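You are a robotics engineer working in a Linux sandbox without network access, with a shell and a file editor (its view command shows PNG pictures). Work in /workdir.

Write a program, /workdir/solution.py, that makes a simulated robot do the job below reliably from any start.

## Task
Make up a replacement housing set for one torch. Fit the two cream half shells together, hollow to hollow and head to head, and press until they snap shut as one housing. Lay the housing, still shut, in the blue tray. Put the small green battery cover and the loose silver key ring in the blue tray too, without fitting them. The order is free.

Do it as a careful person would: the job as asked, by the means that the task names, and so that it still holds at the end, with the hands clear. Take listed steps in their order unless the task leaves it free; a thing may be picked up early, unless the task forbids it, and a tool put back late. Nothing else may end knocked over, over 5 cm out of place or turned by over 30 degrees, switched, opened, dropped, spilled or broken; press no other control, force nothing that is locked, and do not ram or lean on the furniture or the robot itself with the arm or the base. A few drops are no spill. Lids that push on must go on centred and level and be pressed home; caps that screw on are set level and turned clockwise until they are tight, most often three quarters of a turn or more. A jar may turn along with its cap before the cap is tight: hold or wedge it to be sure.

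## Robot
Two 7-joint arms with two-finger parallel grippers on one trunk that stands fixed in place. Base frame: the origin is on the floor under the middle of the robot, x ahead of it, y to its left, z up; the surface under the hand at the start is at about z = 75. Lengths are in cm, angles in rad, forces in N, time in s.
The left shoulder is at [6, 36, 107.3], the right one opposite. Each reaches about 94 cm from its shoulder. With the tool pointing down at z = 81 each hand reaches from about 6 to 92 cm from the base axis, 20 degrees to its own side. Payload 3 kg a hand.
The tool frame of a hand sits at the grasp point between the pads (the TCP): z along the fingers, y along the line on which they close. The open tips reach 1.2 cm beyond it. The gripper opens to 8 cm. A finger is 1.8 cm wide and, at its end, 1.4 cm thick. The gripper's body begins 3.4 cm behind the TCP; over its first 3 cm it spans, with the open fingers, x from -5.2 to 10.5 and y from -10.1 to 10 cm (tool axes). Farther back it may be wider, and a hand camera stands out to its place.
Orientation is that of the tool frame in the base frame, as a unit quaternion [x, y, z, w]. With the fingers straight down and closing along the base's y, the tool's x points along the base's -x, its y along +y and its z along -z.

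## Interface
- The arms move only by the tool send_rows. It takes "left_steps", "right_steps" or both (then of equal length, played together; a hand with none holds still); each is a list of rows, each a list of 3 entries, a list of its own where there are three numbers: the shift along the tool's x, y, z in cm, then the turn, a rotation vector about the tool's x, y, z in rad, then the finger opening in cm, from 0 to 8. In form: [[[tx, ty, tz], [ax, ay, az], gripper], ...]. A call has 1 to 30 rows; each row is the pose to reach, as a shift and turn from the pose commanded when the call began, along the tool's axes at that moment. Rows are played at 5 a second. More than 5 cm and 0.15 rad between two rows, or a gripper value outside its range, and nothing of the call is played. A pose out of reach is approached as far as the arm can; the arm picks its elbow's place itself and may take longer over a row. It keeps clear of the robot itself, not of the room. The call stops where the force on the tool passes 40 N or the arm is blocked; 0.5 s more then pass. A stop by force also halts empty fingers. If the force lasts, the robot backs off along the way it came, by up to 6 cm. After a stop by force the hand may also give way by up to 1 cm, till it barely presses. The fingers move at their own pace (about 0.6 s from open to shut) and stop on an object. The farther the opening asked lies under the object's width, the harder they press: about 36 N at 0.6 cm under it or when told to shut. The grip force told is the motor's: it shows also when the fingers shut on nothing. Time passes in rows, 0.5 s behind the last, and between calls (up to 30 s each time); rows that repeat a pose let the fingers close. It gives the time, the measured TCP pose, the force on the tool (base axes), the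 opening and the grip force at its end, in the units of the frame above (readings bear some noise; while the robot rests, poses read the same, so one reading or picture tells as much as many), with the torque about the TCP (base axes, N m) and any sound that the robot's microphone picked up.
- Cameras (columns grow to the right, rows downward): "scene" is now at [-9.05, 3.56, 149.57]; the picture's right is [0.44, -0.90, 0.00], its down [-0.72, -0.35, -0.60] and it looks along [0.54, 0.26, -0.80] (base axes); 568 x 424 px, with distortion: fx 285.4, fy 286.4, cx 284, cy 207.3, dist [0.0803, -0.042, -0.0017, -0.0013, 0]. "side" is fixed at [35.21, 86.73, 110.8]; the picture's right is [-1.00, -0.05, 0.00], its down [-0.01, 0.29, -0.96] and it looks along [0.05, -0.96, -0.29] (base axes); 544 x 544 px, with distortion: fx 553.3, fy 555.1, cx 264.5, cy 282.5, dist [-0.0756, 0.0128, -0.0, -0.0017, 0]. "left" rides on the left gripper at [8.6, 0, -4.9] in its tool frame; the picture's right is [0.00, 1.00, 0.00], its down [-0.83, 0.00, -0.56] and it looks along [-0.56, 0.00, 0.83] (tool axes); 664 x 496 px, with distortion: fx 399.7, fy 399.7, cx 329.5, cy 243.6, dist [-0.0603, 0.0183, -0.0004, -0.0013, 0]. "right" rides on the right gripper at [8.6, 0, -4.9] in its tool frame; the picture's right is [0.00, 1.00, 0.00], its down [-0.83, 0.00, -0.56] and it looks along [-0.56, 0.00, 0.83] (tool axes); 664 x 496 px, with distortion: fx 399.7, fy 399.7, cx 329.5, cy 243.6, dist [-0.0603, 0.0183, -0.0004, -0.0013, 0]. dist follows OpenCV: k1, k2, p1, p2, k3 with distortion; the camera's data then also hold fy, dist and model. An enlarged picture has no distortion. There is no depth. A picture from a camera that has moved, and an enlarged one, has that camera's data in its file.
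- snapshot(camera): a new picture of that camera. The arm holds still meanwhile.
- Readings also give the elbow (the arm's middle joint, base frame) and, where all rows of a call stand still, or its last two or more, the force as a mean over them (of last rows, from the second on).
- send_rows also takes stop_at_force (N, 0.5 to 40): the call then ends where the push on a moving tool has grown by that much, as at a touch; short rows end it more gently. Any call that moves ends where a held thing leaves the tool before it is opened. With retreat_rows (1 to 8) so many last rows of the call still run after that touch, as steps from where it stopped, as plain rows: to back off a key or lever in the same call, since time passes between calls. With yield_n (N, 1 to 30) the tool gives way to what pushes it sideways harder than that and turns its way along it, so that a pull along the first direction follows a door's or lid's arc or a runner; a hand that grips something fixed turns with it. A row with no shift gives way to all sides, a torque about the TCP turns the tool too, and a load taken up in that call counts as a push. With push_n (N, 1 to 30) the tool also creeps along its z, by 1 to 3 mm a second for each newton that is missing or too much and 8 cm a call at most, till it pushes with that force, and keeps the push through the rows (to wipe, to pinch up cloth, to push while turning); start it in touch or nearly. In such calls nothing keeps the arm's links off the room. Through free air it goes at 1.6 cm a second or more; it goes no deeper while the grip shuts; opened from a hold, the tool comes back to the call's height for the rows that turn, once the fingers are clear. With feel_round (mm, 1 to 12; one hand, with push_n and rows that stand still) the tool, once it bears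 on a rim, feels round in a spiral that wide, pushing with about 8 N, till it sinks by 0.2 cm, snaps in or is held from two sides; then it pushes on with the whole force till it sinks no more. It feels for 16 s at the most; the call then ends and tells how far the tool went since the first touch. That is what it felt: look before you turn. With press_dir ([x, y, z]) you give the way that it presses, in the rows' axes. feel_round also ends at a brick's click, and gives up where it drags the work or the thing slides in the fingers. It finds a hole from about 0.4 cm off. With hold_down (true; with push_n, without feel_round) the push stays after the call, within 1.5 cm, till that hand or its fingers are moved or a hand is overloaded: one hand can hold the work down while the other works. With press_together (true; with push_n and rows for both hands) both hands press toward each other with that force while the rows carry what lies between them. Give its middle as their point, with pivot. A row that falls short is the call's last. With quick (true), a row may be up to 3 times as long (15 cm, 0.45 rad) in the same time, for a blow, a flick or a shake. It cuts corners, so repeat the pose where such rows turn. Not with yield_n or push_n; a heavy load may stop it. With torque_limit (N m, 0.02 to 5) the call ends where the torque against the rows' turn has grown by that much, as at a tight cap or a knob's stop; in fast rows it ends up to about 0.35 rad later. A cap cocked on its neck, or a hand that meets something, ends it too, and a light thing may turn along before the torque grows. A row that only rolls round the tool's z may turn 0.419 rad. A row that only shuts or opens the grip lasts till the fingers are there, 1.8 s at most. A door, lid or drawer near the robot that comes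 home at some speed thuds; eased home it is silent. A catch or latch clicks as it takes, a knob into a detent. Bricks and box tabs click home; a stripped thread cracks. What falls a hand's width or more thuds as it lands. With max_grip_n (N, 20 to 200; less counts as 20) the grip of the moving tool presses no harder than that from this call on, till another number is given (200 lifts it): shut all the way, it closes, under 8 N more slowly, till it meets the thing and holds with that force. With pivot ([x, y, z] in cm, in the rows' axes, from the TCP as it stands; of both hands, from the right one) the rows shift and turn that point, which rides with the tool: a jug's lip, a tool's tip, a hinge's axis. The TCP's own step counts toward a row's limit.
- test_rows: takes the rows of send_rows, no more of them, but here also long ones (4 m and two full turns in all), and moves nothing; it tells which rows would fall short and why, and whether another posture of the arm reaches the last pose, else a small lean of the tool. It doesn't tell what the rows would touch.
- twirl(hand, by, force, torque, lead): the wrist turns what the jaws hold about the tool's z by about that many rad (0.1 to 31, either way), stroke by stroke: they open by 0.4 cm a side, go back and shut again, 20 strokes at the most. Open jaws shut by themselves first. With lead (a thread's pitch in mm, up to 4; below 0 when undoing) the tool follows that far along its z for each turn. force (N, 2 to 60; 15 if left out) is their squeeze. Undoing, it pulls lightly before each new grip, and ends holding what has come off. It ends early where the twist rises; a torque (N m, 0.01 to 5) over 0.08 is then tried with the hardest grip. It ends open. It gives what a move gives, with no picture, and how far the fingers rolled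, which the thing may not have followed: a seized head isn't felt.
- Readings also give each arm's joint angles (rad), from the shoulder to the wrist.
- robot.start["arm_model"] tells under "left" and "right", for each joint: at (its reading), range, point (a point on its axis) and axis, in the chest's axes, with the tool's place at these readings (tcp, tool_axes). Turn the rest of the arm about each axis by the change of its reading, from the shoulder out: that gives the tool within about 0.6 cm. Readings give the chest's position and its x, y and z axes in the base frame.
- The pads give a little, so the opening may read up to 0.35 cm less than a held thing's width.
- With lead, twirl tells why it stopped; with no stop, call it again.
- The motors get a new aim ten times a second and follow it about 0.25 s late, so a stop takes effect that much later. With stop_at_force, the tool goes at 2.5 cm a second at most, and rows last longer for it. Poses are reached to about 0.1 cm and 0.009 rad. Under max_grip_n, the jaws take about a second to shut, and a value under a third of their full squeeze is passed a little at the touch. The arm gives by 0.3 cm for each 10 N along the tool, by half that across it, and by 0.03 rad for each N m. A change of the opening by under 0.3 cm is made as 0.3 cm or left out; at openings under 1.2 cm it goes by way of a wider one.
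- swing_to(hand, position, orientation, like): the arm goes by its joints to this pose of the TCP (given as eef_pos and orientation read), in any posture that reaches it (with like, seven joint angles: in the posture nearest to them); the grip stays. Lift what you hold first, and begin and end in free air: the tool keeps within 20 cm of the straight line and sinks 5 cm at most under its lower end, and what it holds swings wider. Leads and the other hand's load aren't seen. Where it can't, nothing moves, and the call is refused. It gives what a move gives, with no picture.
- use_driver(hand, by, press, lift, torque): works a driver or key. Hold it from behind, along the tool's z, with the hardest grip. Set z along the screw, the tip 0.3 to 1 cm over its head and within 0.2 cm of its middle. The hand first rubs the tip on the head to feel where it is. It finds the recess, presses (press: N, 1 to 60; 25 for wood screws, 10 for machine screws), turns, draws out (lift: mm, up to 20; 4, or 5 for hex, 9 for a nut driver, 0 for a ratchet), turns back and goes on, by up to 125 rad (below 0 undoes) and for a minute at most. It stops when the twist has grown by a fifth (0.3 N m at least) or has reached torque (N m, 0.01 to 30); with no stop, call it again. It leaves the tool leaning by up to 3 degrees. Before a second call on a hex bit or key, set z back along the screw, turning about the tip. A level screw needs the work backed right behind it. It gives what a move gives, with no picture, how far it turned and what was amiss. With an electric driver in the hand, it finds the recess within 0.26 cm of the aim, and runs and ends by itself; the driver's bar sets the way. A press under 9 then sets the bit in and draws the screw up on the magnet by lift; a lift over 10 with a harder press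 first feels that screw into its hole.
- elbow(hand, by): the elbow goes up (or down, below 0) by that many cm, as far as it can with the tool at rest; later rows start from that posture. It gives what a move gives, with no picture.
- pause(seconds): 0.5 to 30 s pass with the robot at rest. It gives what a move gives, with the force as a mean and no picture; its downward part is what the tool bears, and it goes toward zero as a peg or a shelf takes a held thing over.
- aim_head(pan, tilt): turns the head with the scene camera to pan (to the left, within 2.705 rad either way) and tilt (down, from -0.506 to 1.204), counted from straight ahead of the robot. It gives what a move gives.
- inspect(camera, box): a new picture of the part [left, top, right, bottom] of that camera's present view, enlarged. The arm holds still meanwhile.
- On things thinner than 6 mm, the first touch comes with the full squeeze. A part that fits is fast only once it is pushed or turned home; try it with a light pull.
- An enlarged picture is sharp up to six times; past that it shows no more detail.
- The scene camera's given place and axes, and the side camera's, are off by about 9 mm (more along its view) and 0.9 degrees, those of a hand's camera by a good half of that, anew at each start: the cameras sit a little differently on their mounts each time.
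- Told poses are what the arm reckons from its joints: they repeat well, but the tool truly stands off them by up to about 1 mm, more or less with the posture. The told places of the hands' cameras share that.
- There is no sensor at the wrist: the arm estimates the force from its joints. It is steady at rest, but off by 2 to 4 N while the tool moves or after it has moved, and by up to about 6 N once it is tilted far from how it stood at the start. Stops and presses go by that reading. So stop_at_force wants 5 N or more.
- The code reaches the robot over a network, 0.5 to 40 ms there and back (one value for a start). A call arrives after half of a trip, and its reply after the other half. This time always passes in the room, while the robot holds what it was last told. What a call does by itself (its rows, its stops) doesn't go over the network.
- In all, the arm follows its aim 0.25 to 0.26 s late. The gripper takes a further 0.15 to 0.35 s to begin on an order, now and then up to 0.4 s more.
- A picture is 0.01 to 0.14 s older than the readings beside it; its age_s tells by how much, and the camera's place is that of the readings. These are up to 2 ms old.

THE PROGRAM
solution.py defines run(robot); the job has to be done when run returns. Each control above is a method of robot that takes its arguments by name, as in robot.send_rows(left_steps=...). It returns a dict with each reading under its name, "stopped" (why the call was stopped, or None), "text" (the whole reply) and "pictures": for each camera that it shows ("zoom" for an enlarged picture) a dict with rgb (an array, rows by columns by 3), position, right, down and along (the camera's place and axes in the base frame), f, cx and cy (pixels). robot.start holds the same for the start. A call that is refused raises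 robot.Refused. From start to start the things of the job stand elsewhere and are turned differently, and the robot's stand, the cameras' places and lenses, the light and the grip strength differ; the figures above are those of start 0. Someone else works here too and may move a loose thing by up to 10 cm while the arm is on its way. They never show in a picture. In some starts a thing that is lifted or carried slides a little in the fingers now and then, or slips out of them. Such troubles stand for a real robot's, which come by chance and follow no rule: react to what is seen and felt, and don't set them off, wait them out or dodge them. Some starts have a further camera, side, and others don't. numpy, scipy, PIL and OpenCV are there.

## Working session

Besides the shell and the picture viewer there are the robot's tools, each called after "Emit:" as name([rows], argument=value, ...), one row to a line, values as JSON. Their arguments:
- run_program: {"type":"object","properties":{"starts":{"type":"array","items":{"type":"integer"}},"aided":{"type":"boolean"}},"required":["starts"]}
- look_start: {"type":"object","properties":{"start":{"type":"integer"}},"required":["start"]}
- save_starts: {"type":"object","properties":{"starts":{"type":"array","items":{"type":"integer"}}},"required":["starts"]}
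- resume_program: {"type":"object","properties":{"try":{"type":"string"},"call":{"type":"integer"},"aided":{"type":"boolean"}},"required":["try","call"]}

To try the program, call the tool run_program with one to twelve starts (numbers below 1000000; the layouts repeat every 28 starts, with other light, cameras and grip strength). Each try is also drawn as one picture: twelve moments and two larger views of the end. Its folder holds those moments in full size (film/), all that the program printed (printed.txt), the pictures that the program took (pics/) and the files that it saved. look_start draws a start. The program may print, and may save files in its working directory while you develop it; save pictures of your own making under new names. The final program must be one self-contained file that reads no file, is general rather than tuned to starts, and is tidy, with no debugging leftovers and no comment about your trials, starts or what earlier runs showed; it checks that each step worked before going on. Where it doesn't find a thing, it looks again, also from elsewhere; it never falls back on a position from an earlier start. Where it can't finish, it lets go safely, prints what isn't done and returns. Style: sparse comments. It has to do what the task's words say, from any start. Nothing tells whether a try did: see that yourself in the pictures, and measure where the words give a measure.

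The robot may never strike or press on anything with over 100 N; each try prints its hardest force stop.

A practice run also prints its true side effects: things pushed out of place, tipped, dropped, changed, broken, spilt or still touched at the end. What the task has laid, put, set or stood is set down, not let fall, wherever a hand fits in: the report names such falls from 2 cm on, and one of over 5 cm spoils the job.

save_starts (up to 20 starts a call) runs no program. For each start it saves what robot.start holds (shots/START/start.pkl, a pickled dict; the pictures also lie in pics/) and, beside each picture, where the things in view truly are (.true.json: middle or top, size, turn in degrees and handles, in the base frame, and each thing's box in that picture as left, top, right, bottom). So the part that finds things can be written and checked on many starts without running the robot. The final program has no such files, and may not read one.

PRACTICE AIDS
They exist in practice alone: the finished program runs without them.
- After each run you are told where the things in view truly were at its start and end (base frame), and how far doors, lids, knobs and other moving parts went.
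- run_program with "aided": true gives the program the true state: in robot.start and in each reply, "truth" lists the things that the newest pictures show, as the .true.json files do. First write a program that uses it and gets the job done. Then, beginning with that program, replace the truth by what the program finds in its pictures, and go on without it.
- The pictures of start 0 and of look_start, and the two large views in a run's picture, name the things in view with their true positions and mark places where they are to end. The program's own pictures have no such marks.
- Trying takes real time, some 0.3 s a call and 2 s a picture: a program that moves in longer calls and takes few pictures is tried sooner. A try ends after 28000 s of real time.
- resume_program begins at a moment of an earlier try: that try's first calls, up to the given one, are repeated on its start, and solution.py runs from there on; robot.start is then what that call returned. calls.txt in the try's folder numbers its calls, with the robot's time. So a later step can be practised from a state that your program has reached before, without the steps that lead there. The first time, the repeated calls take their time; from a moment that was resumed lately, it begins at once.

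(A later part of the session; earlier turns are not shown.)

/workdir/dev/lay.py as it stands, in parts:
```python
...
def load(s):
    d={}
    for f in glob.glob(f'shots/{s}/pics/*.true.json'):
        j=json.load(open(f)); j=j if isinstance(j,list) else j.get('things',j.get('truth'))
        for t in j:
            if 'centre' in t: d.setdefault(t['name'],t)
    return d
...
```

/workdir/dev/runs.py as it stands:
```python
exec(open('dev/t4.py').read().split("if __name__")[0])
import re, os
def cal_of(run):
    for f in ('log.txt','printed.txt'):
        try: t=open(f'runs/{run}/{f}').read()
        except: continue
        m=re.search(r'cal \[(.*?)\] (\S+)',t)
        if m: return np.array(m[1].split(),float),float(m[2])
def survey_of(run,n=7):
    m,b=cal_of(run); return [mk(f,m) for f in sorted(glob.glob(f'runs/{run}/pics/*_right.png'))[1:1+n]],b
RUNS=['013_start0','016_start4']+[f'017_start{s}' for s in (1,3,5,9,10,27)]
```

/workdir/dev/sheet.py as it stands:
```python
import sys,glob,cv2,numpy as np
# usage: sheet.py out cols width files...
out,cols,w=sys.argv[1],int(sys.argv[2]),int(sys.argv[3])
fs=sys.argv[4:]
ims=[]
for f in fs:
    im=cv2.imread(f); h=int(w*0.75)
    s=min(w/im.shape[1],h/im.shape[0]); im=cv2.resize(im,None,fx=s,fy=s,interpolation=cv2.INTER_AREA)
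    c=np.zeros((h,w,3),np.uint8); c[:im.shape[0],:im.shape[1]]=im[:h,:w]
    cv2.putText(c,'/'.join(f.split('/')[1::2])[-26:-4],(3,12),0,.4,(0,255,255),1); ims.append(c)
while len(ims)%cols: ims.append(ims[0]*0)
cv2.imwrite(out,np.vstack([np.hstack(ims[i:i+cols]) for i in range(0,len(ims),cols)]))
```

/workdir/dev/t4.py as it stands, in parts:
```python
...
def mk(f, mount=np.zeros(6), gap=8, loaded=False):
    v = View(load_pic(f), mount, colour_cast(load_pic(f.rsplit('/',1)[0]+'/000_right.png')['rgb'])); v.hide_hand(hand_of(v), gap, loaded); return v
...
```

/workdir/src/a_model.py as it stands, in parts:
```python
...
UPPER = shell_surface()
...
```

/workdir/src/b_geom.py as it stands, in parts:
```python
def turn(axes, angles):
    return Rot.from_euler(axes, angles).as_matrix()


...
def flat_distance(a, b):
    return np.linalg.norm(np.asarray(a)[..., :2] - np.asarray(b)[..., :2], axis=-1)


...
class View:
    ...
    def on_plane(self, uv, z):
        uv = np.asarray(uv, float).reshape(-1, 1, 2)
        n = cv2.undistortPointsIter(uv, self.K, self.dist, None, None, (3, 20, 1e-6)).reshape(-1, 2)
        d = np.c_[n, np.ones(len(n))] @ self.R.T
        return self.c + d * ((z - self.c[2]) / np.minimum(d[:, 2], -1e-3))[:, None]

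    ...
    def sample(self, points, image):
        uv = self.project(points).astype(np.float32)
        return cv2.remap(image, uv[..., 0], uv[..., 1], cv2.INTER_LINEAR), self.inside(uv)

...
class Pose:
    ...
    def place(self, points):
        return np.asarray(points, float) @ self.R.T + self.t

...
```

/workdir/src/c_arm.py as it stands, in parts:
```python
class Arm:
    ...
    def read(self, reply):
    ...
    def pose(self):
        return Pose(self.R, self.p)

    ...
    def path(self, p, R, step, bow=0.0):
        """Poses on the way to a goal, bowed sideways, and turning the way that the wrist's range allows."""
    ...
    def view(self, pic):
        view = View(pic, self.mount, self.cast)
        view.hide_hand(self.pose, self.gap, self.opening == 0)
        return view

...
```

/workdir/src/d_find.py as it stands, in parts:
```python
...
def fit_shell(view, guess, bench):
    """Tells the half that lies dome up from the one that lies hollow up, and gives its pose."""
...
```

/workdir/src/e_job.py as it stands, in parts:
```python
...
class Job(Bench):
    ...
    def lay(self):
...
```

Emit:
run_program(starts=[9,27,15,2,6,11], aided=true)

```text
start 9: the program ran to its end; ended at 187 s after 108 calls; force stops 0; side effects: none; picture: runs/023_start9/film.png
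truly, at the start (base frame, cm): lower shell middle [54.8, 8.6, 75.7], turned -2.0 degrees; blue parts tray top [40.5, 28.4, 75.3], turned -102.0 degrees; battery cover middle [59.8, -5.0, 75.2], turned -128.0 degrees; blue parts tray middle [40.5, 28.4, 77.0], turned -102.0 degrees; key ring middle [67.1, -12.3, 75.1], turned 108.0 degrees; press lever middle [68.9, 26.2, 100.2], turned to -0.0 degrees (shut 0.0, open 100.0); light module middle [73.4, -21.1, 75.7], turned -131.0 degrees; light module middle [76.6, -22.7, 75.7], turned -106.0 degrees; light module middle [73.1, -27.0, 75.5], turned -96.0 degrees; light module middle [77.3, -25.5, 75.7], turned 59.0 degrees; light module middle [81.3, -23.7, 75.7], turned -144.0 degrees; light module middle [83.0, -21.3, 75.8], turned -68.0 degrees; light module middle [77.0, -30.9, 75.5], turned -80.0 degrees; light module middle [81.5, -27.5, 75.7], turned -95.0 degrees; light module middle [84.8, -15.3, 75.5], turned 100.0 degrees; light module middle [85.0, -21.4, 75.7], turned -45.0 degrees
truly, at the end (base frame, cm): lower shell middle [41.0, 25.8, 76.1], turned -11.0 degrees; blue parts tray top [40.6, 28.4, 75.3], turned -102.0 degrees; battery cover middle [44.0, 31.2, 75.6], turned -103.0 degrees; blue parts tray middle [40.6, 28.4, 77.0], turned -102.0 degrees; key ring middle [38.1, 32.1, 75.5], turned 109.0 degrees; mating upper half middle [41.1, 26.3, 77.2], turned -11.0 degrees; steel parts dish middle [45.0, 47.0, 76.7], turned 90.0 degrees; screw jar middle [61.0, 41.0, 78.0], turned 90.0 degrees; press lever middle [68.9, 26.2, 100.2], turned to -0.0 degrees (shut 0.0, open 100.0); torch middle [69.0, 37.0, 76.2], turned 159.0 degrees; press ram middle [74.0, 22.0, 91.0], slid to -0.0 (shut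 0.0, open 5.2); pliers middle [44.9, 58.8, 75.8], turned 180.0 degrees; kitchen scale middle [71.0, 54.0, 75.9], turned 90.0 degrees
truly, parts that move: press lever turns from 0 (shut) to 100 (open) degrees: -0 at the start, -0 to -0 on the way, -0 at the end; press ram slides from 0 (shut) to 52 (open) mm: -0 at the start, -0 to -0 on the way, -0 at the end; torch button slides from 0 (shut) to 1 (open) mm: -0 at the start, -0 to -0 on the way, -0 at the end; tester power slider slides from 0 (shut) to 10 (open) mm: 0 at the start, 0 to 0 on the way, 0 at the end; module switch slides from 0 (shut) to 0 (open) mm: -0 at the start, -0 to -0 on the way, -0 at the end

start 27: the program ran to its end; ended at 186 s after 108 calls; force stops 0; side effects: none; picture: runs/023_start27/film.png
truly, at the start (base frame, cm): lower shell middle [34.1, -19.3, 75.7], turned -72.0 degrees; blue parts tray top [51.7, 25.1, 75.3], turned 7.0 degrees; battery cover middle [64.0, -1.9, 75.2], turned 43.0 degrees; blue parts tray middle [51.7, 25.1, 77.0], turned 7.0 degrees; key ring middle [57.9, -28.6, 75.1], turned -125.0 degrees; press lever middle [68.9, 31.2, 100.2], turned to -0.0 degrees (shut 0.0, open 100.0); light module middle [73.1, -21.9, 75.5], turned -96.0 degrees; press ram middle [74.0, 27.0, 91.0], slid to -0.0 (shut 0.0, open 5.2); mating upper half middle [52.8, 2.0, 75.7], turned 90.0 degrees; light module middle [73.4, -16.1, 75.7], turned -131.0 degrees; torch middle [72.8, -40.2, 76.2], turned 64.0 degrees; light module middle [77.0, -25.9, 75.5], turned -80.0 degrees; light module middle [77.3, -20.5, 75.7], turned 59.0 degrees; light module middle [76.6, -17.7, 75.7], turned -106.0 degrees; torch button middle [74.2, -45.3, 76.4],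 slid to -0.0 (shut 0.0, open 0.1); light module middle [81.5, -22.5, 75.7], turned -95.0 degrees
truly, at the end (base frame, cm): lower shell middle [50.0, 24.1, 76.1], turned -83.0 degrees; blue parts tray top [51.7, 25.1, 75.3], turned 7.0 degrees; battery cover middle [54.9, 21.7, 75.6], turned 6.0 degrees; blue parts tray middle [51.7, 25.1, 77.0], turned 7.0 degrees; key ring middle [54.3, 26.5, 75.7], turned -142.0 degrees; mating upper half middle [50.4, 24.1, 77.2], turned -83.0 degrees; press lever middle [68.9, 31.2, 100.2], turned to -0.0 degrees (shut 0.0, open 100.0); press ram middle [74.0, 27.0, 91.0], slid to -0.0 (shut 0.0, open 5.2); screw jar middle [61.0, 46.0, 78.0], turned 90.0 degrees; torch button middle [68.0, 41.3, 76.4], slid to -0.0 (shut 0.0, open 0.1); torch middle [69.0, 42.0, 76.2], turned 159.0 degrees; steel parts dish middle [45.0, 52.0, 76.7], turned 90.0 degrees; light tester middle [91.0, 42.0, 78.1], turned 90.0 degrees; pliers middle [44.9, 63.8, 75.8], turned -180.0 degrees; kitchen scale middle [71.0, 59.0, 75.9], turned 90.0 degrees
truly, parts that move: press lever turns from 0 (shut) to 100 (open) degrees: -0 at the start, -0 to -0 on the way, -0 at the end; press ram slides from 0 (shut) to 52 (open) mm: -0 at the start, -0 to -0 on the way, -0 at the end; torch button slides from 0 (shut) to 1 (open) mm: -0 at the start, -0 to -0 on the way, -0 at the end; module switch slides from 0 (shut) to 0 (open) mm: -0 at the start, -0 to -0 on the way, -0 at the end

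start 15: the program ran to its end; ended at 187 s after 106 calls; force stops 0; side effects: none; picture: runs/023_start15/film.png
truly, at the start (base frame, cm): lower shell middle [29.9, -20.2, 75.7], turned -25.0 degrees; blue parts tray top [36.7, 17.4, 75.3], turned 143.0 degrees; battery cover middle [60.3, -17.3, 75.2], turned 18.0 degrees; blue parts tray middle [36.7, 17.4, 77.0], turned 143.0 degrees; key ring middle [60.3, -21.5, 75.1], turned -27.0 degrees; press lever middle [63.9, 26.2, 100.2], turned to -0.0 degrees (shut 0.0, open 100.0); press ram middle [69.0, 22.0, 91.0], slid to -0.0 (shut 0.0, open 5.2); light module middle [68.1, -26.9, 75.5], turned -96.0 degrees; light module middle [68.4, -21.1, 75.7], turned -131.0 degrees; light module middle [72.3, -25.5, 75.7], turned 59.0 degrees; light module middle [71.6, -22.7, 75.7], turned -106.0 degrees; light module middle [72.0, -30.9, 75.5], turned -80.0 degrees; mating upper half middle [47.8, -3.0, 75.7], turned 90.0 degrees; torch middle [67.8, -45.2, 76.2], turned 64.0 degrees; light module middle [76.5, -27.5, 75.7], turned -95.0 degrees; torch button middle [63.0, 36.3, 76.4], slid to -0.0 (shut 0.0, open 0.1)
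truly, at the end (base frame, cm): lower shell middle [39.1, 14.6, 76.1], turned 53.0 degrees; blue parts tray top [36.7, 17.4, 75.3], turned 143.0 degrees; battery cover middle [35.2, 18.7, 75.6], turned 54.0 degrees; blue parts tray middle [36.7, 17.4, 77.0], turned 143.0 degrees; key ring middle [39.1, 22.1, 75.5], turned -72.0 degrees; mating upper half middle [38.7, 14.9, 77.2], turned 53.0 degrees; press lever middle [63.9, 26.2, 100.2], turned to -0.0 degrees (shut 0.0, open 100.0); press ram middle [69.0, 22.0, 91.0], slid to -0.0 (shut 0.0, open 5.2); screw jar middle [56.0, 41.0, 78.0], turned 90.0 degrees; steel parts dish middle [40.0, 47.0, 76.7], turned 90.0 degrees; torch button middle [63.0, 36.3, 76.4], slid to -0.0 (shut 0.0, open 0.1); torch middle [64.0, 37.0, 76.2], turned 159.0 degrees; pliers middle [39.9, 58.8, 75.8], turned -180.0 degrees
truly, parts that move: press lever turns from 0 (shut) to 100 (open) degrees: -0 at the start, -0 to -0 on the way, -0 at the end; press ram slides from 0 (shut) to 52 (open) mm: -0 at the start, -0 to -0 on the way, -0 at the end; torch button slides from 0 (shut) to 1 (open) mm: -0 at the start, -0 to -0 on the way, -0 at the end; module switch slides from 0 (shut) to 0 (open) mm: -0 at the start, -0 to -0 on the way, -0 at the end; tester power slider slides from 0 (shut) to 10 (open) mm: 0 at the start, 0 to 0 on the way, 0 at the end

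start 2: the program ran to its end; ended at 284 s after 191 calls; force stops 0; side effects: key ring was dropped, not set down; key ring was let fall 6 cm into its place; picture: runs/023_start2/film.png
truly, at the start (base frame, cm): lower shell middle [34.5, 1.9, 75.7], turned -36.0 degrees; blue parts tray top [35.9, 26.6, 75.3], turned 40.0 degrees; battery cover middle [61.6, -22.3, 75.2], turned -140.0 degrees; blue parts tray middle [35.9, 26.6, 77.0], turned 40.0 degrees; key ring middle [60.6, -28.3, 75.1], turned -29.0 degrees; press lever middle [63.9, 26.2, 100.2], turned to -0.0 degrees (shut 0.0, open 100.0); press ram middle [69.0, 22.0, 91.0], slid to -0.0 (shut 0.0, open 5.2); torch button middle [63.0, 36.2, 76.4], slid to -0.0 (shut 0.0, open 0.1); torch middle [64.0, 37.0, 76.2], turned 159.0 degrees; screw jar middle [56.0, 41.0, 78.0], turned 90.0 degrees; light module middle [68.1, -27.0, 75.5], turned -96.0 degrees; light module middle [68.4, -21.1, 75.7], turned -131.0 degrees; light module middle [72.3, -25.5, 75.7], turned 59.0 degrees; light module middle [71.6, -22.7, 75.7], turned -106.0 degrees; tester power slider middle [80.3, 39.9, 81.7], slid to 0.0 (shut 0.0, open 1.0); light module middle [72.0, -30.9, 75.5], turned -80.0 degrees
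truly, at the end (base frame, cm): lower shell middle [36.0, 24.7, 76.1], turned -46.0 degrees; blue parts tray top [37.1, 27.1, 75.3], turned 45.0 degrees; battery cover middle [39.5, 28.2, 75.6], turned -46.0 degrees; blue parts tray middle [37.1, 27.1, 77.0], turned 45.0 degrees; key ring middle [44.3, 24.4, 75.5], turned -140.0 degrees; mating upper half middle [36.3, 25.1, 77.2], turned -46.0 degrees; steel parts dish middle [40.0, 47.0, 76.7], turned 90.0 degrees; screw jar middle [56.0, 41.0, 78.0], turned 90.0 degrees; press lever middle [63.9, 26.2, 100.2], turned to -0.0 degrees (shut 0.0, open 100.0); torch button middle [63.0, 36.2, 76.4], slid to -0.0 (shut 0.0, open 0.1); torch middle [64.0, 37.0, 76.2], turned 159.0 degrees; press ram middle [69.0, 22.0, 91.0], slid to -0.0 (shut 0.0, open 5.2); pliers middle [39.9, 58.8, 75.8], turned 180.0 degrees; kitchen scale middle [66.0, 54.0, 75.9], turned 90.0 degrees
truly, parts that move: press lever turns from 0 (shut) to 100 (open) degrees: -0 at the start, -0 to -0 on the way, -0 at the end; press ram slides from 0 (shut) to 52 (open) mm: -0 at the start, -0 to -0 on the way, -0 at the end; torch button slides from 0 (shut) to 1 (open) mm: -0 at the start, -0 to -0 on the way, -0 at the end; tester power slider slides from 0 (shut) to 10 (open) mm: 0 at the start, 0 to 0 on the way, 0 at the end; module switch slides from 0 (shut) to 0 (open) mm: -0 at the start, -0 to -0 on the way, -0 at the end
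Trying again: stopped in row 23 (right hand): the held thing left the tool; the commanded pose is now the measured one
Trying again: stopped in row 4 (right hand): the held thing left the tool; the commanded pose is now the measured one
Trying again: the ring has moved
Trying again: the ring has moved
Trying again: the ring has moved
Trying again: the ring has moved
Trying again: the ring has moved
Trying again: the ring has moved
Trying again: the ring has moved
Trying again: the ring has moved
Trying again: the ring has moved
Not done: the ring is not seen in the tray.

start 6: the program ran to its end; ended at 168 s after 96 calls; force stops 0; side effects: none; picture: runs/023_start6/film.png
truly, at the start (base frame, cm): lower shell middle [41.9, -12.2, 75.7], turned 126.0 degrees; blue parts tray top [42.4, 28.4, 75.3], turned 98.0 degrees; battery cover middle [66.5, -7.4, 75.2], turned -137.0 degrees; blue parts tray middle [42.4, 28.4, 77.0], turned 98.0 degrees; key ring middle [61.3, -15.6, 75.1], turned 24.0 degrees; press lever middle [68.9, 26.2, 100.2], turned to -0.0 degrees (shut 0.0, open 100.0); press ram middle [74.0, 22.0, 91.0], slid to -0.0 (shut 0.0, open 5.2); light module middle [73.4, -21.1, 75.7], turned -131.0 degrees; light module middle [73.1, -26.9, 75.5], turned -96.0 degrees; mating upper half middle [52.8, -3.0, 75.7], turned 90.0 degrees; light module middle [76.6, -22.7, 75.7], turned -106.0 degrees; light module middle [77.3, -25.5, 75.7], turned 59.0 degrees; light module middle [77.0, -30.9, 75.5], turned -80.0 degrees; light module middle [81.3, -23.7, 75.7], turned -144.0 degrees; screw jar middle [61.0, 41.0, 78.0], turned 90.0 degrees; light module middle [81.5, -27.5, 75.7], turned -95.0 degrees
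truly, at the end (base frame, cm): lower shell middle [43.8, 25.1, 76.1], turned -172.0 degrees; blue parts tray top [42.2, 28.4, 75.3], turned 98.0 degrees; battery cover middle [44.0, 32.0, 75.6], turned -82.0 degrees; blue parts tray middle [42.2, 28.4, 77.0], turned 98.0 degrees; key ring middle [39.0, 31.1, 75.7], turned 134.0 degrees; mating upper half middle [43.8, 24.7, 77.2], turned -172.0 degrees; steel parts dish middle [45.0, 47.0, 76.7], turned 90.0 degrees; screw jar middle [61.0, 41.0, 78.0], turned 90.0 degrees; press lever middle [68.9, 26.2, 100.2], turned to -0.0 degrees (shut 0.0, open 100.0); torch middle [69.0, 37.0, 76.2], turned 159.0 degrees; press ram middle [74.0, 22.0, 91.0], slid to -0.0 (shut 0.0, open 5.2); pliers middle [44.9, 58.8, 75.8], turned -180.0 degrees; kitchen scale middle [71.0, 54.0, 75.9], turned 90.0 degrees
truly, parts that move: press lever turns from 0 (shut) to 100 (open) degrees: -0 at the start, -0 to -0 on the way, -0 at the end; press ram slides from 0 (shut) to 52 (open) mm: -0 at the start, -0 to -0 on the way, -0 at the end; torch button slides from 0 (shut) to 1 (open) mm: -0 at the start, -0 to -0 on the way, -0 at the end; tester power slider slides from 0 (shut) to 10 (open) mm: 0 at the start, 0 to 0 on the way, 0 at the end; module switch slides from 0 (shut) to 0 (open) mm: -0 at the start, -0 to -0 on the way, -0 at the end; kitchen scale tare button slides from 0 (shut) to 2 (open) mm: -0 at the start, -0 to -0 on the way, -0 at the end

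start 11: the program ran to its end; ended at 188 s after 113 calls; force stops 0; side effects: none; picture: runs/023_start11/film.png
truly, at the start (base frame, cm): lower shell middle [57.5, -16.6, 75.7], turned -40.0 degrees; blue parts tray top [52.6, 13.2, 75.3], turned 47.0 degrees; battery cover middle [64.8, -6.8, 75.2], turned -77.0 degrees; blue parts tray middle [52.6, 13.2, 77.0], turned 47.0 degrees; key ring middle [71.1, -11.1, 75.1], turned 139.0 degrees; press lever middle [73.9, 21.2, 100.2], turned to -0.0 degrees (shut 0.0, open 100.0); press ram middle [79.0, 17.0, 91.0], slid to -0.0 (shut 0.0, open 5.2); screw jar middle [66.0, 36.0, 78.0], turned 90.0 degrees; torch button middle [73.0, 31.3, 76.4], slid to -0.0 (shut 0.0, open 0.1); torch middle [74.0, 32.0, 76.2], turned 159.0 degrees; mating upper half middle [57.8, -8.0, 75.7], turned 90.0 degrees; steel parts dish middle [50.0, 42.0, 76.7], turned 90.0 degrees; tester power slider middle [90.3, 34.9, 81.7], slid to 0.0 (shut 0.0, open 1.0); kitchen scale middle [76.0, 49.0, 75.9], turned 90.0 degrees; light tester middle [96.0, 32.0, 78.1], turned 90.0 degrees; light module middle [78.4, -26.1, 75.7], turned -131.0 degrees
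truly, at the end (base frame, cm): lower shell middle [52.0, 10.5, 76.1], turned -43.0 degrees; blue parts tray top [52.7, 13.1, 75.3], turned 46.0 degrees; battery cover middle [49.9, 17.4, 75.6], turned -44.0 degrees; blue parts tray middle [52.7, 13.1, 77.0], turned 46.0 degrees; key ring middle [56.3, 13.7, 75.5], turned 102.0 degrees; mating upper half middle [52.3, 10.8, 77.2], turned -43.0 degrees; press lever middle [73.9, 21.2, 100.2], turned to -0.0 degrees (shut 0.0, open 100.0); press ram middle [79.0, 17.0, 91.0], slid to -0.0 (shut 0.0, open 5.2); screw jar middle [66.0, 36.0, 78.0], turned 90.0 degrees; torch button middle [73.0, 31.3, 76.4], slid to -0.0 (shut 0.0, open 0.1); torch middle [74.0, 32.0, 76.2], turned 159.0 degrees; steel parts dish middle [50.0, 42.0, 76.7], turned 90.0 degrees; pliers middle [49.9, 53.8, 75.8], turned -180.0 degrees; tester power slider middle [90.3, 34.9, 81.7], slid to 0.0 (shut 0.0, open 1.0)
truly, parts that move: press lever turns from 0 (shut) to 100 (open) degrees: -0 at the start, -0 to -0 on the way, -0 at the end; press ram slides from 0 (shut) to 52 (open) mm: -0 at the start, -0 to -0 on the way, -0 at the end; torch button slides from 0 (shut) to 1 (open) mm: -0 at the start, -0 to -0 on the way, -0 at the end; tester power slider slides from 0 (shut) to 10 (open) mm: 0 at the start, 0 to 0 on the way, 0 at the end
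```

```bash
cd /workdir; grep -v '^    ' runs/023_start2/log.txt | cut -c1-170 | sed -n '12,34p'; for s in 9 27 15 6 11; do echo == $s; grep -E 'snap|TROUBLE|check|UNT' runs/023_start$s/log.txt | cut -c1-100; done; ls runs/023_start2/pics | grep png | tail -32 | head -12 | tr '\n' ' '
```

```text
   16 [ 0.04  0.08 -0.01] [-0.7  0.  16.1] 6.24 heard: snap 
tray [35.837 26.658 75.097] [-3. -1.  0.] 14.6 ([35.9, 26.6, 77.0], 40.0, 0)
 down 0.25 [1.2 1.5 0.3] 6.24
pick cover [ 61.377 -22.319  75.104] [-140.    0.    0.] 0 1 ([61.6, -22.3, 75.2], -140.0, 0)
 touch [-0.027 -0.031 -0.044] [0.6 2.  0. ]
 grip [-0.027 -0.021 -0.024] [ 1.2  2.  -0.5] 1.12 69
TROUBLE stopped in row 23 (right hand): the held thing left the tool; the commanded pose is now the measured one 72 [33.52 31.23 80.81]
pick cover [32.819 31.607 75.104] [-143.6    0.     0. ] 3 1 ([32.9, 31.3, 75.6], 36.0, 0)
 touch [0.021 0.013 0.076] [0.3 1.1 0.6]
 grip [0.021 0.013 0.096] [ 0.1  0.7 -0.1] 3.48 85
tray [35.837 26.658 75.097] [ 3. -1.  0.] 9.9 ([35.9, 26.6, 77.0], 40.0, 0)
 down -0.04 [0.4 3.  0.8] 3.48
pick ring [ 60.542 -28.145  75.104] [-76.5   0.    0. ] 0 1 ([60.6, -28.3, 75.1], -29.0, 0)
 touch [ 0.038 -0.055 -0.034] [ 0.7  3.2 -0.6]
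 grip [ 0.038 -0.055 -0.024] [-0.5  1.5 -2.5] 2.4 106
TROUBLE stopped in row 4 (right hand): the held thing left the tool; the commanded pose is now the measured one 112 [44.46 25.9  82.91]
TROUBLE the ring has moved 120 [42.85 23.66 79.78]
TROUBLE the ring has moved 128 [43.35 23.96 79.79]
TROUBLE the ring has moved 136 [43.43 24.12 79.75]
TROUBLE the ring has moved 144 [43.82 24.28 79.75]
check cover [(array([39.2, 28.1, 75.1]), np.float64(0.75))]
check housing [(array([35.4, 24.9, 75.8]), np.float32(0.55))]
TROUBLE the ring has moved 154 [43.78 24.4  79.83]
== 9
   20 [ 0.24  0.17 -0.01] [-4.2 -4.  20.6] 6.24 heard: snap 
check ring [(array([37.8, 32.4, 75. ]), 1)]
check cover [(array([43.8, 31.3, 75. ]), np.float64(0.73))]
check housing [(array([40.7, 26.1, 75.7]), np.float32(0.81))]
== 27
   20 [ 0.02 -0.01 -0.03] [-1.6 -0.7 20.2] 6.24 heard: snap 
check cover [(array([54.9, 21.8, 75. ]), np.float64(0.78))]
check housing [(array([49.7, 24.3, 75.7]), np.float32(0.64))]
check ring [(array([54.2, 26.8, 75. ]), 1)]
== 15
   30 [ 0.02 -0.03 -0.11] [-1.2 -0.3 29.8] 6.24 heard: snap 
check housing [(array([39.3, 14.9, 75.7]), np.float32(0.67))]
check cover [(array([35.3, 18.9, 75. ]), np.float64(0.81))]
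check ring [(array([39.3, 22.3, 75. ]), 1)]
== 6
   24 [ 0.16  0.14 -0.  ] [-2.6 -2.9 24.2] 6.24 heard: snap 
check ring [(array([38.8, 31.5, 75.1]), 1)]
check housing [(array([43.7, 25.2, 75.8]), np.float32(0.75))]
check cover [(array([44.1, 32.1, 75.1]), np.float64(0.8))]
== 11
   24 [0.21 0.06 0.02] [-1.9 -0.1 23.7] 6.22 heard: snap 
check ring [(array([56.5, 13.8, 75.1]), 1)]
check cover [(array([50.1, 17.3, 75.1]), np.float64(0.8))]
check housing [(array([52.1, 10.7, 75.8]), np.float32(0.56))]
029_zoom.png 033_zoom.png 045_zoom.png 046_zoom.png 063_right.png 073_right.png 076_zoom.png 095_right.png 098_zoom.png 109_right.png 118_right.png 121_zoom.png 
```

```bash
cd /workdir; ls runs/023_start2/pics | grep png | tail -21 | tr '\n' ' '; sed -n '/^10[6-9] /p;/^11[0-4] /p' runs/023_start2/trace.txt | cut -c1-190; cd runs/023_start2/pics; python3 /workdir/dev/sheet.py /workdir/dev/m.png 4 400 $(ls *.png | tail -21 | head -3) $(ls *right.png | tail -2 | head -1)
```

```text
121_zoom.png 141_right.png 145_zoom.png 150_right.png 153_zoom.png 159_right.png 162_zoom.png 168_right.png 171_zoom.png 177_right.png 179_right.png 182_zoom.png 187_right.png 191_zoom.png 196_right.png 199_zoom.png 205_right.png 208_zoom.png 214_right.png 217_zoom.png 222_right.png 106 180.1 [ 60.6 -28.2  76.3] [-0.09  0.59  0.2   2.17 -0.28  0.4  -1.47] 2.4 [-0.5  1.5 -2.5]
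107 182.0 [ 60.5 -28.2  77.8] [-0.1   0.55  0.22  2.19 -0.27  0.42 -1.48] 2.4 [-0.2  2.3 -3.7]
108 183.6 [ 60.5 -28.2  80.9] [-0.12  0.48  0.25  2.21 -0.24  0.48 -1.5 ] 2.4 [ 0.4  2.4 -2.3]
109 187.6 [40.4 15.9 80.9] [ 0.58  0.66  0.42  1.91 -0.43  0.65 -1.01] 2.4 [-0.3  0.5 -0.3]
110 188.5 [40.3 15.9 83.7] [ 0.55  0.61  0.45  1.92 -0.39  0.7  -1.03] 2.4 [ 0.1  1.9 -2.2]
111 189.4 [38.9 18.9 83.6] [ 0.61  0.65  0.45  1.84 -0.4   0.73 -0.99] 2.4 [ 1.1  2.3 -1.7]
112 190.7 [44.5 25.9 82.9] [ 0.7   0.91  0.41  1.39 -0.41  0.93 -1.05] 1.0 [ 0.   1.4 -1.9] stopped in row 4 (right hand): the held thing left the tool; the commanded pose is now the measure
113 191.8 [44.5 25.9 82.9] [ 0.7   0.91  0.41  1.39 -0.41  0.93 -1.05] 1.68 [-0.6  0.7  0.4]
114 192.7 [44.4 25.9 85.1] [ 0.7   0.87  0.42  1.4  -0.4   0.96 -1.06] 1.68 [ 1.5  1.1 -0.6]
```

View /workdir/dev/m.png

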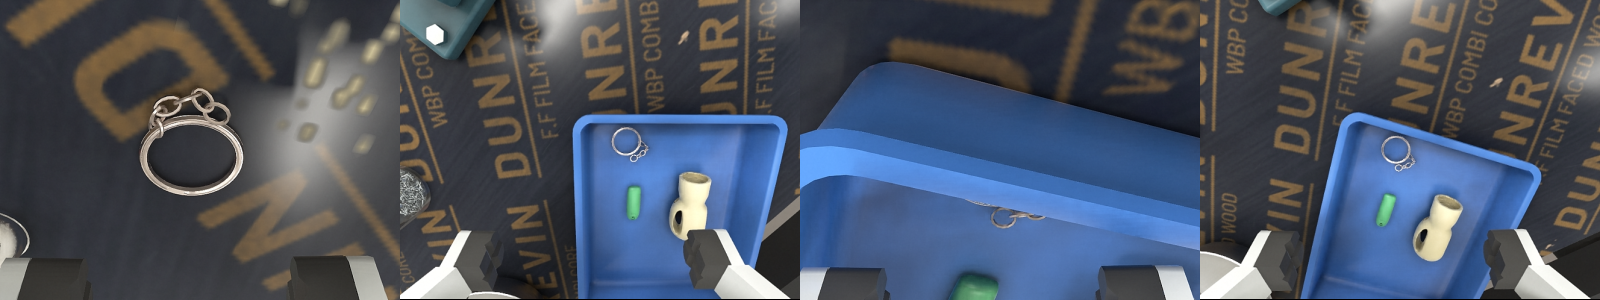

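```bash
cd /workdir; cat >> src/d_find.py <<'EOF'
EOF
cat > dev/t14.py <<'EOF'
exec(open('dev/runs.py').read()); sys.path.insert(0,'dev'); import lay
def log(*a): pass
def hollow(view, mesh, pose, a=0.1, b=0.4):
    edge = np.r_[mesh[:-2:2, 0], mesh[:-2:2, -1]] * [1, 1, 0]
    inward = np.c_[np.maximum(edge[:, 0], -1.7), np.full(len(edge), -0.15), 0 * edge[:, 0]] - edge
    inward /= np.linalg.norm(inward, axis=1)[:, None]
    outer, inner = view.sample(pose.place([edge + a * inward, edge + b * inward]), view.rgb[..., 2].copy())[0]
    return np.percentile(outer - inner,[25,50,75]).round()
res={'upper':[], 'lower':[]}
for run in ['016_start4','017_start1','017_start3','017_start5','017_start10']+[os.path.basename(r) for r in glob.glob('runs/023*')]:
    m,b=cal_of(run); s=int(run.split('start')[1])
    T={}
    for s2 in range(s%28,68,28): T.update(lay.load(s2))
    for f in sorted(glob.glob(f'runs/{run}/pics/*_zoom.png'))[:4]:
        v=mk(f,m); v.clear[:]=1
        c=v.on_plane([v.rgb.shape[1]/2,v.rgb.shape[0]/2],b+0.8)[0]
        for n in ('lower shell','mating upper half'):
            t=T[n]
            if flat_distance(c,t['centre'])<2.5 and v.c[2]>b+15:
                name,p=fit_shell(v,Pose(turn('z',np.radians(t['yaw']+4)),np.array(t['centre'])+[0.2,0.2,0]),b)
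                res[name].append(hollow(v,UPPER,p))
for k,r in res.items(): print(k,len(r),np.min(r,0),np.max(r,0))
EOF
python3 dev/t14.py
```

```text
upper 14 [-61. -41. -27.] [-40. -19.  -1.]
lower 16 [17. 34. 79.] [ 43.  76. 100.]
```

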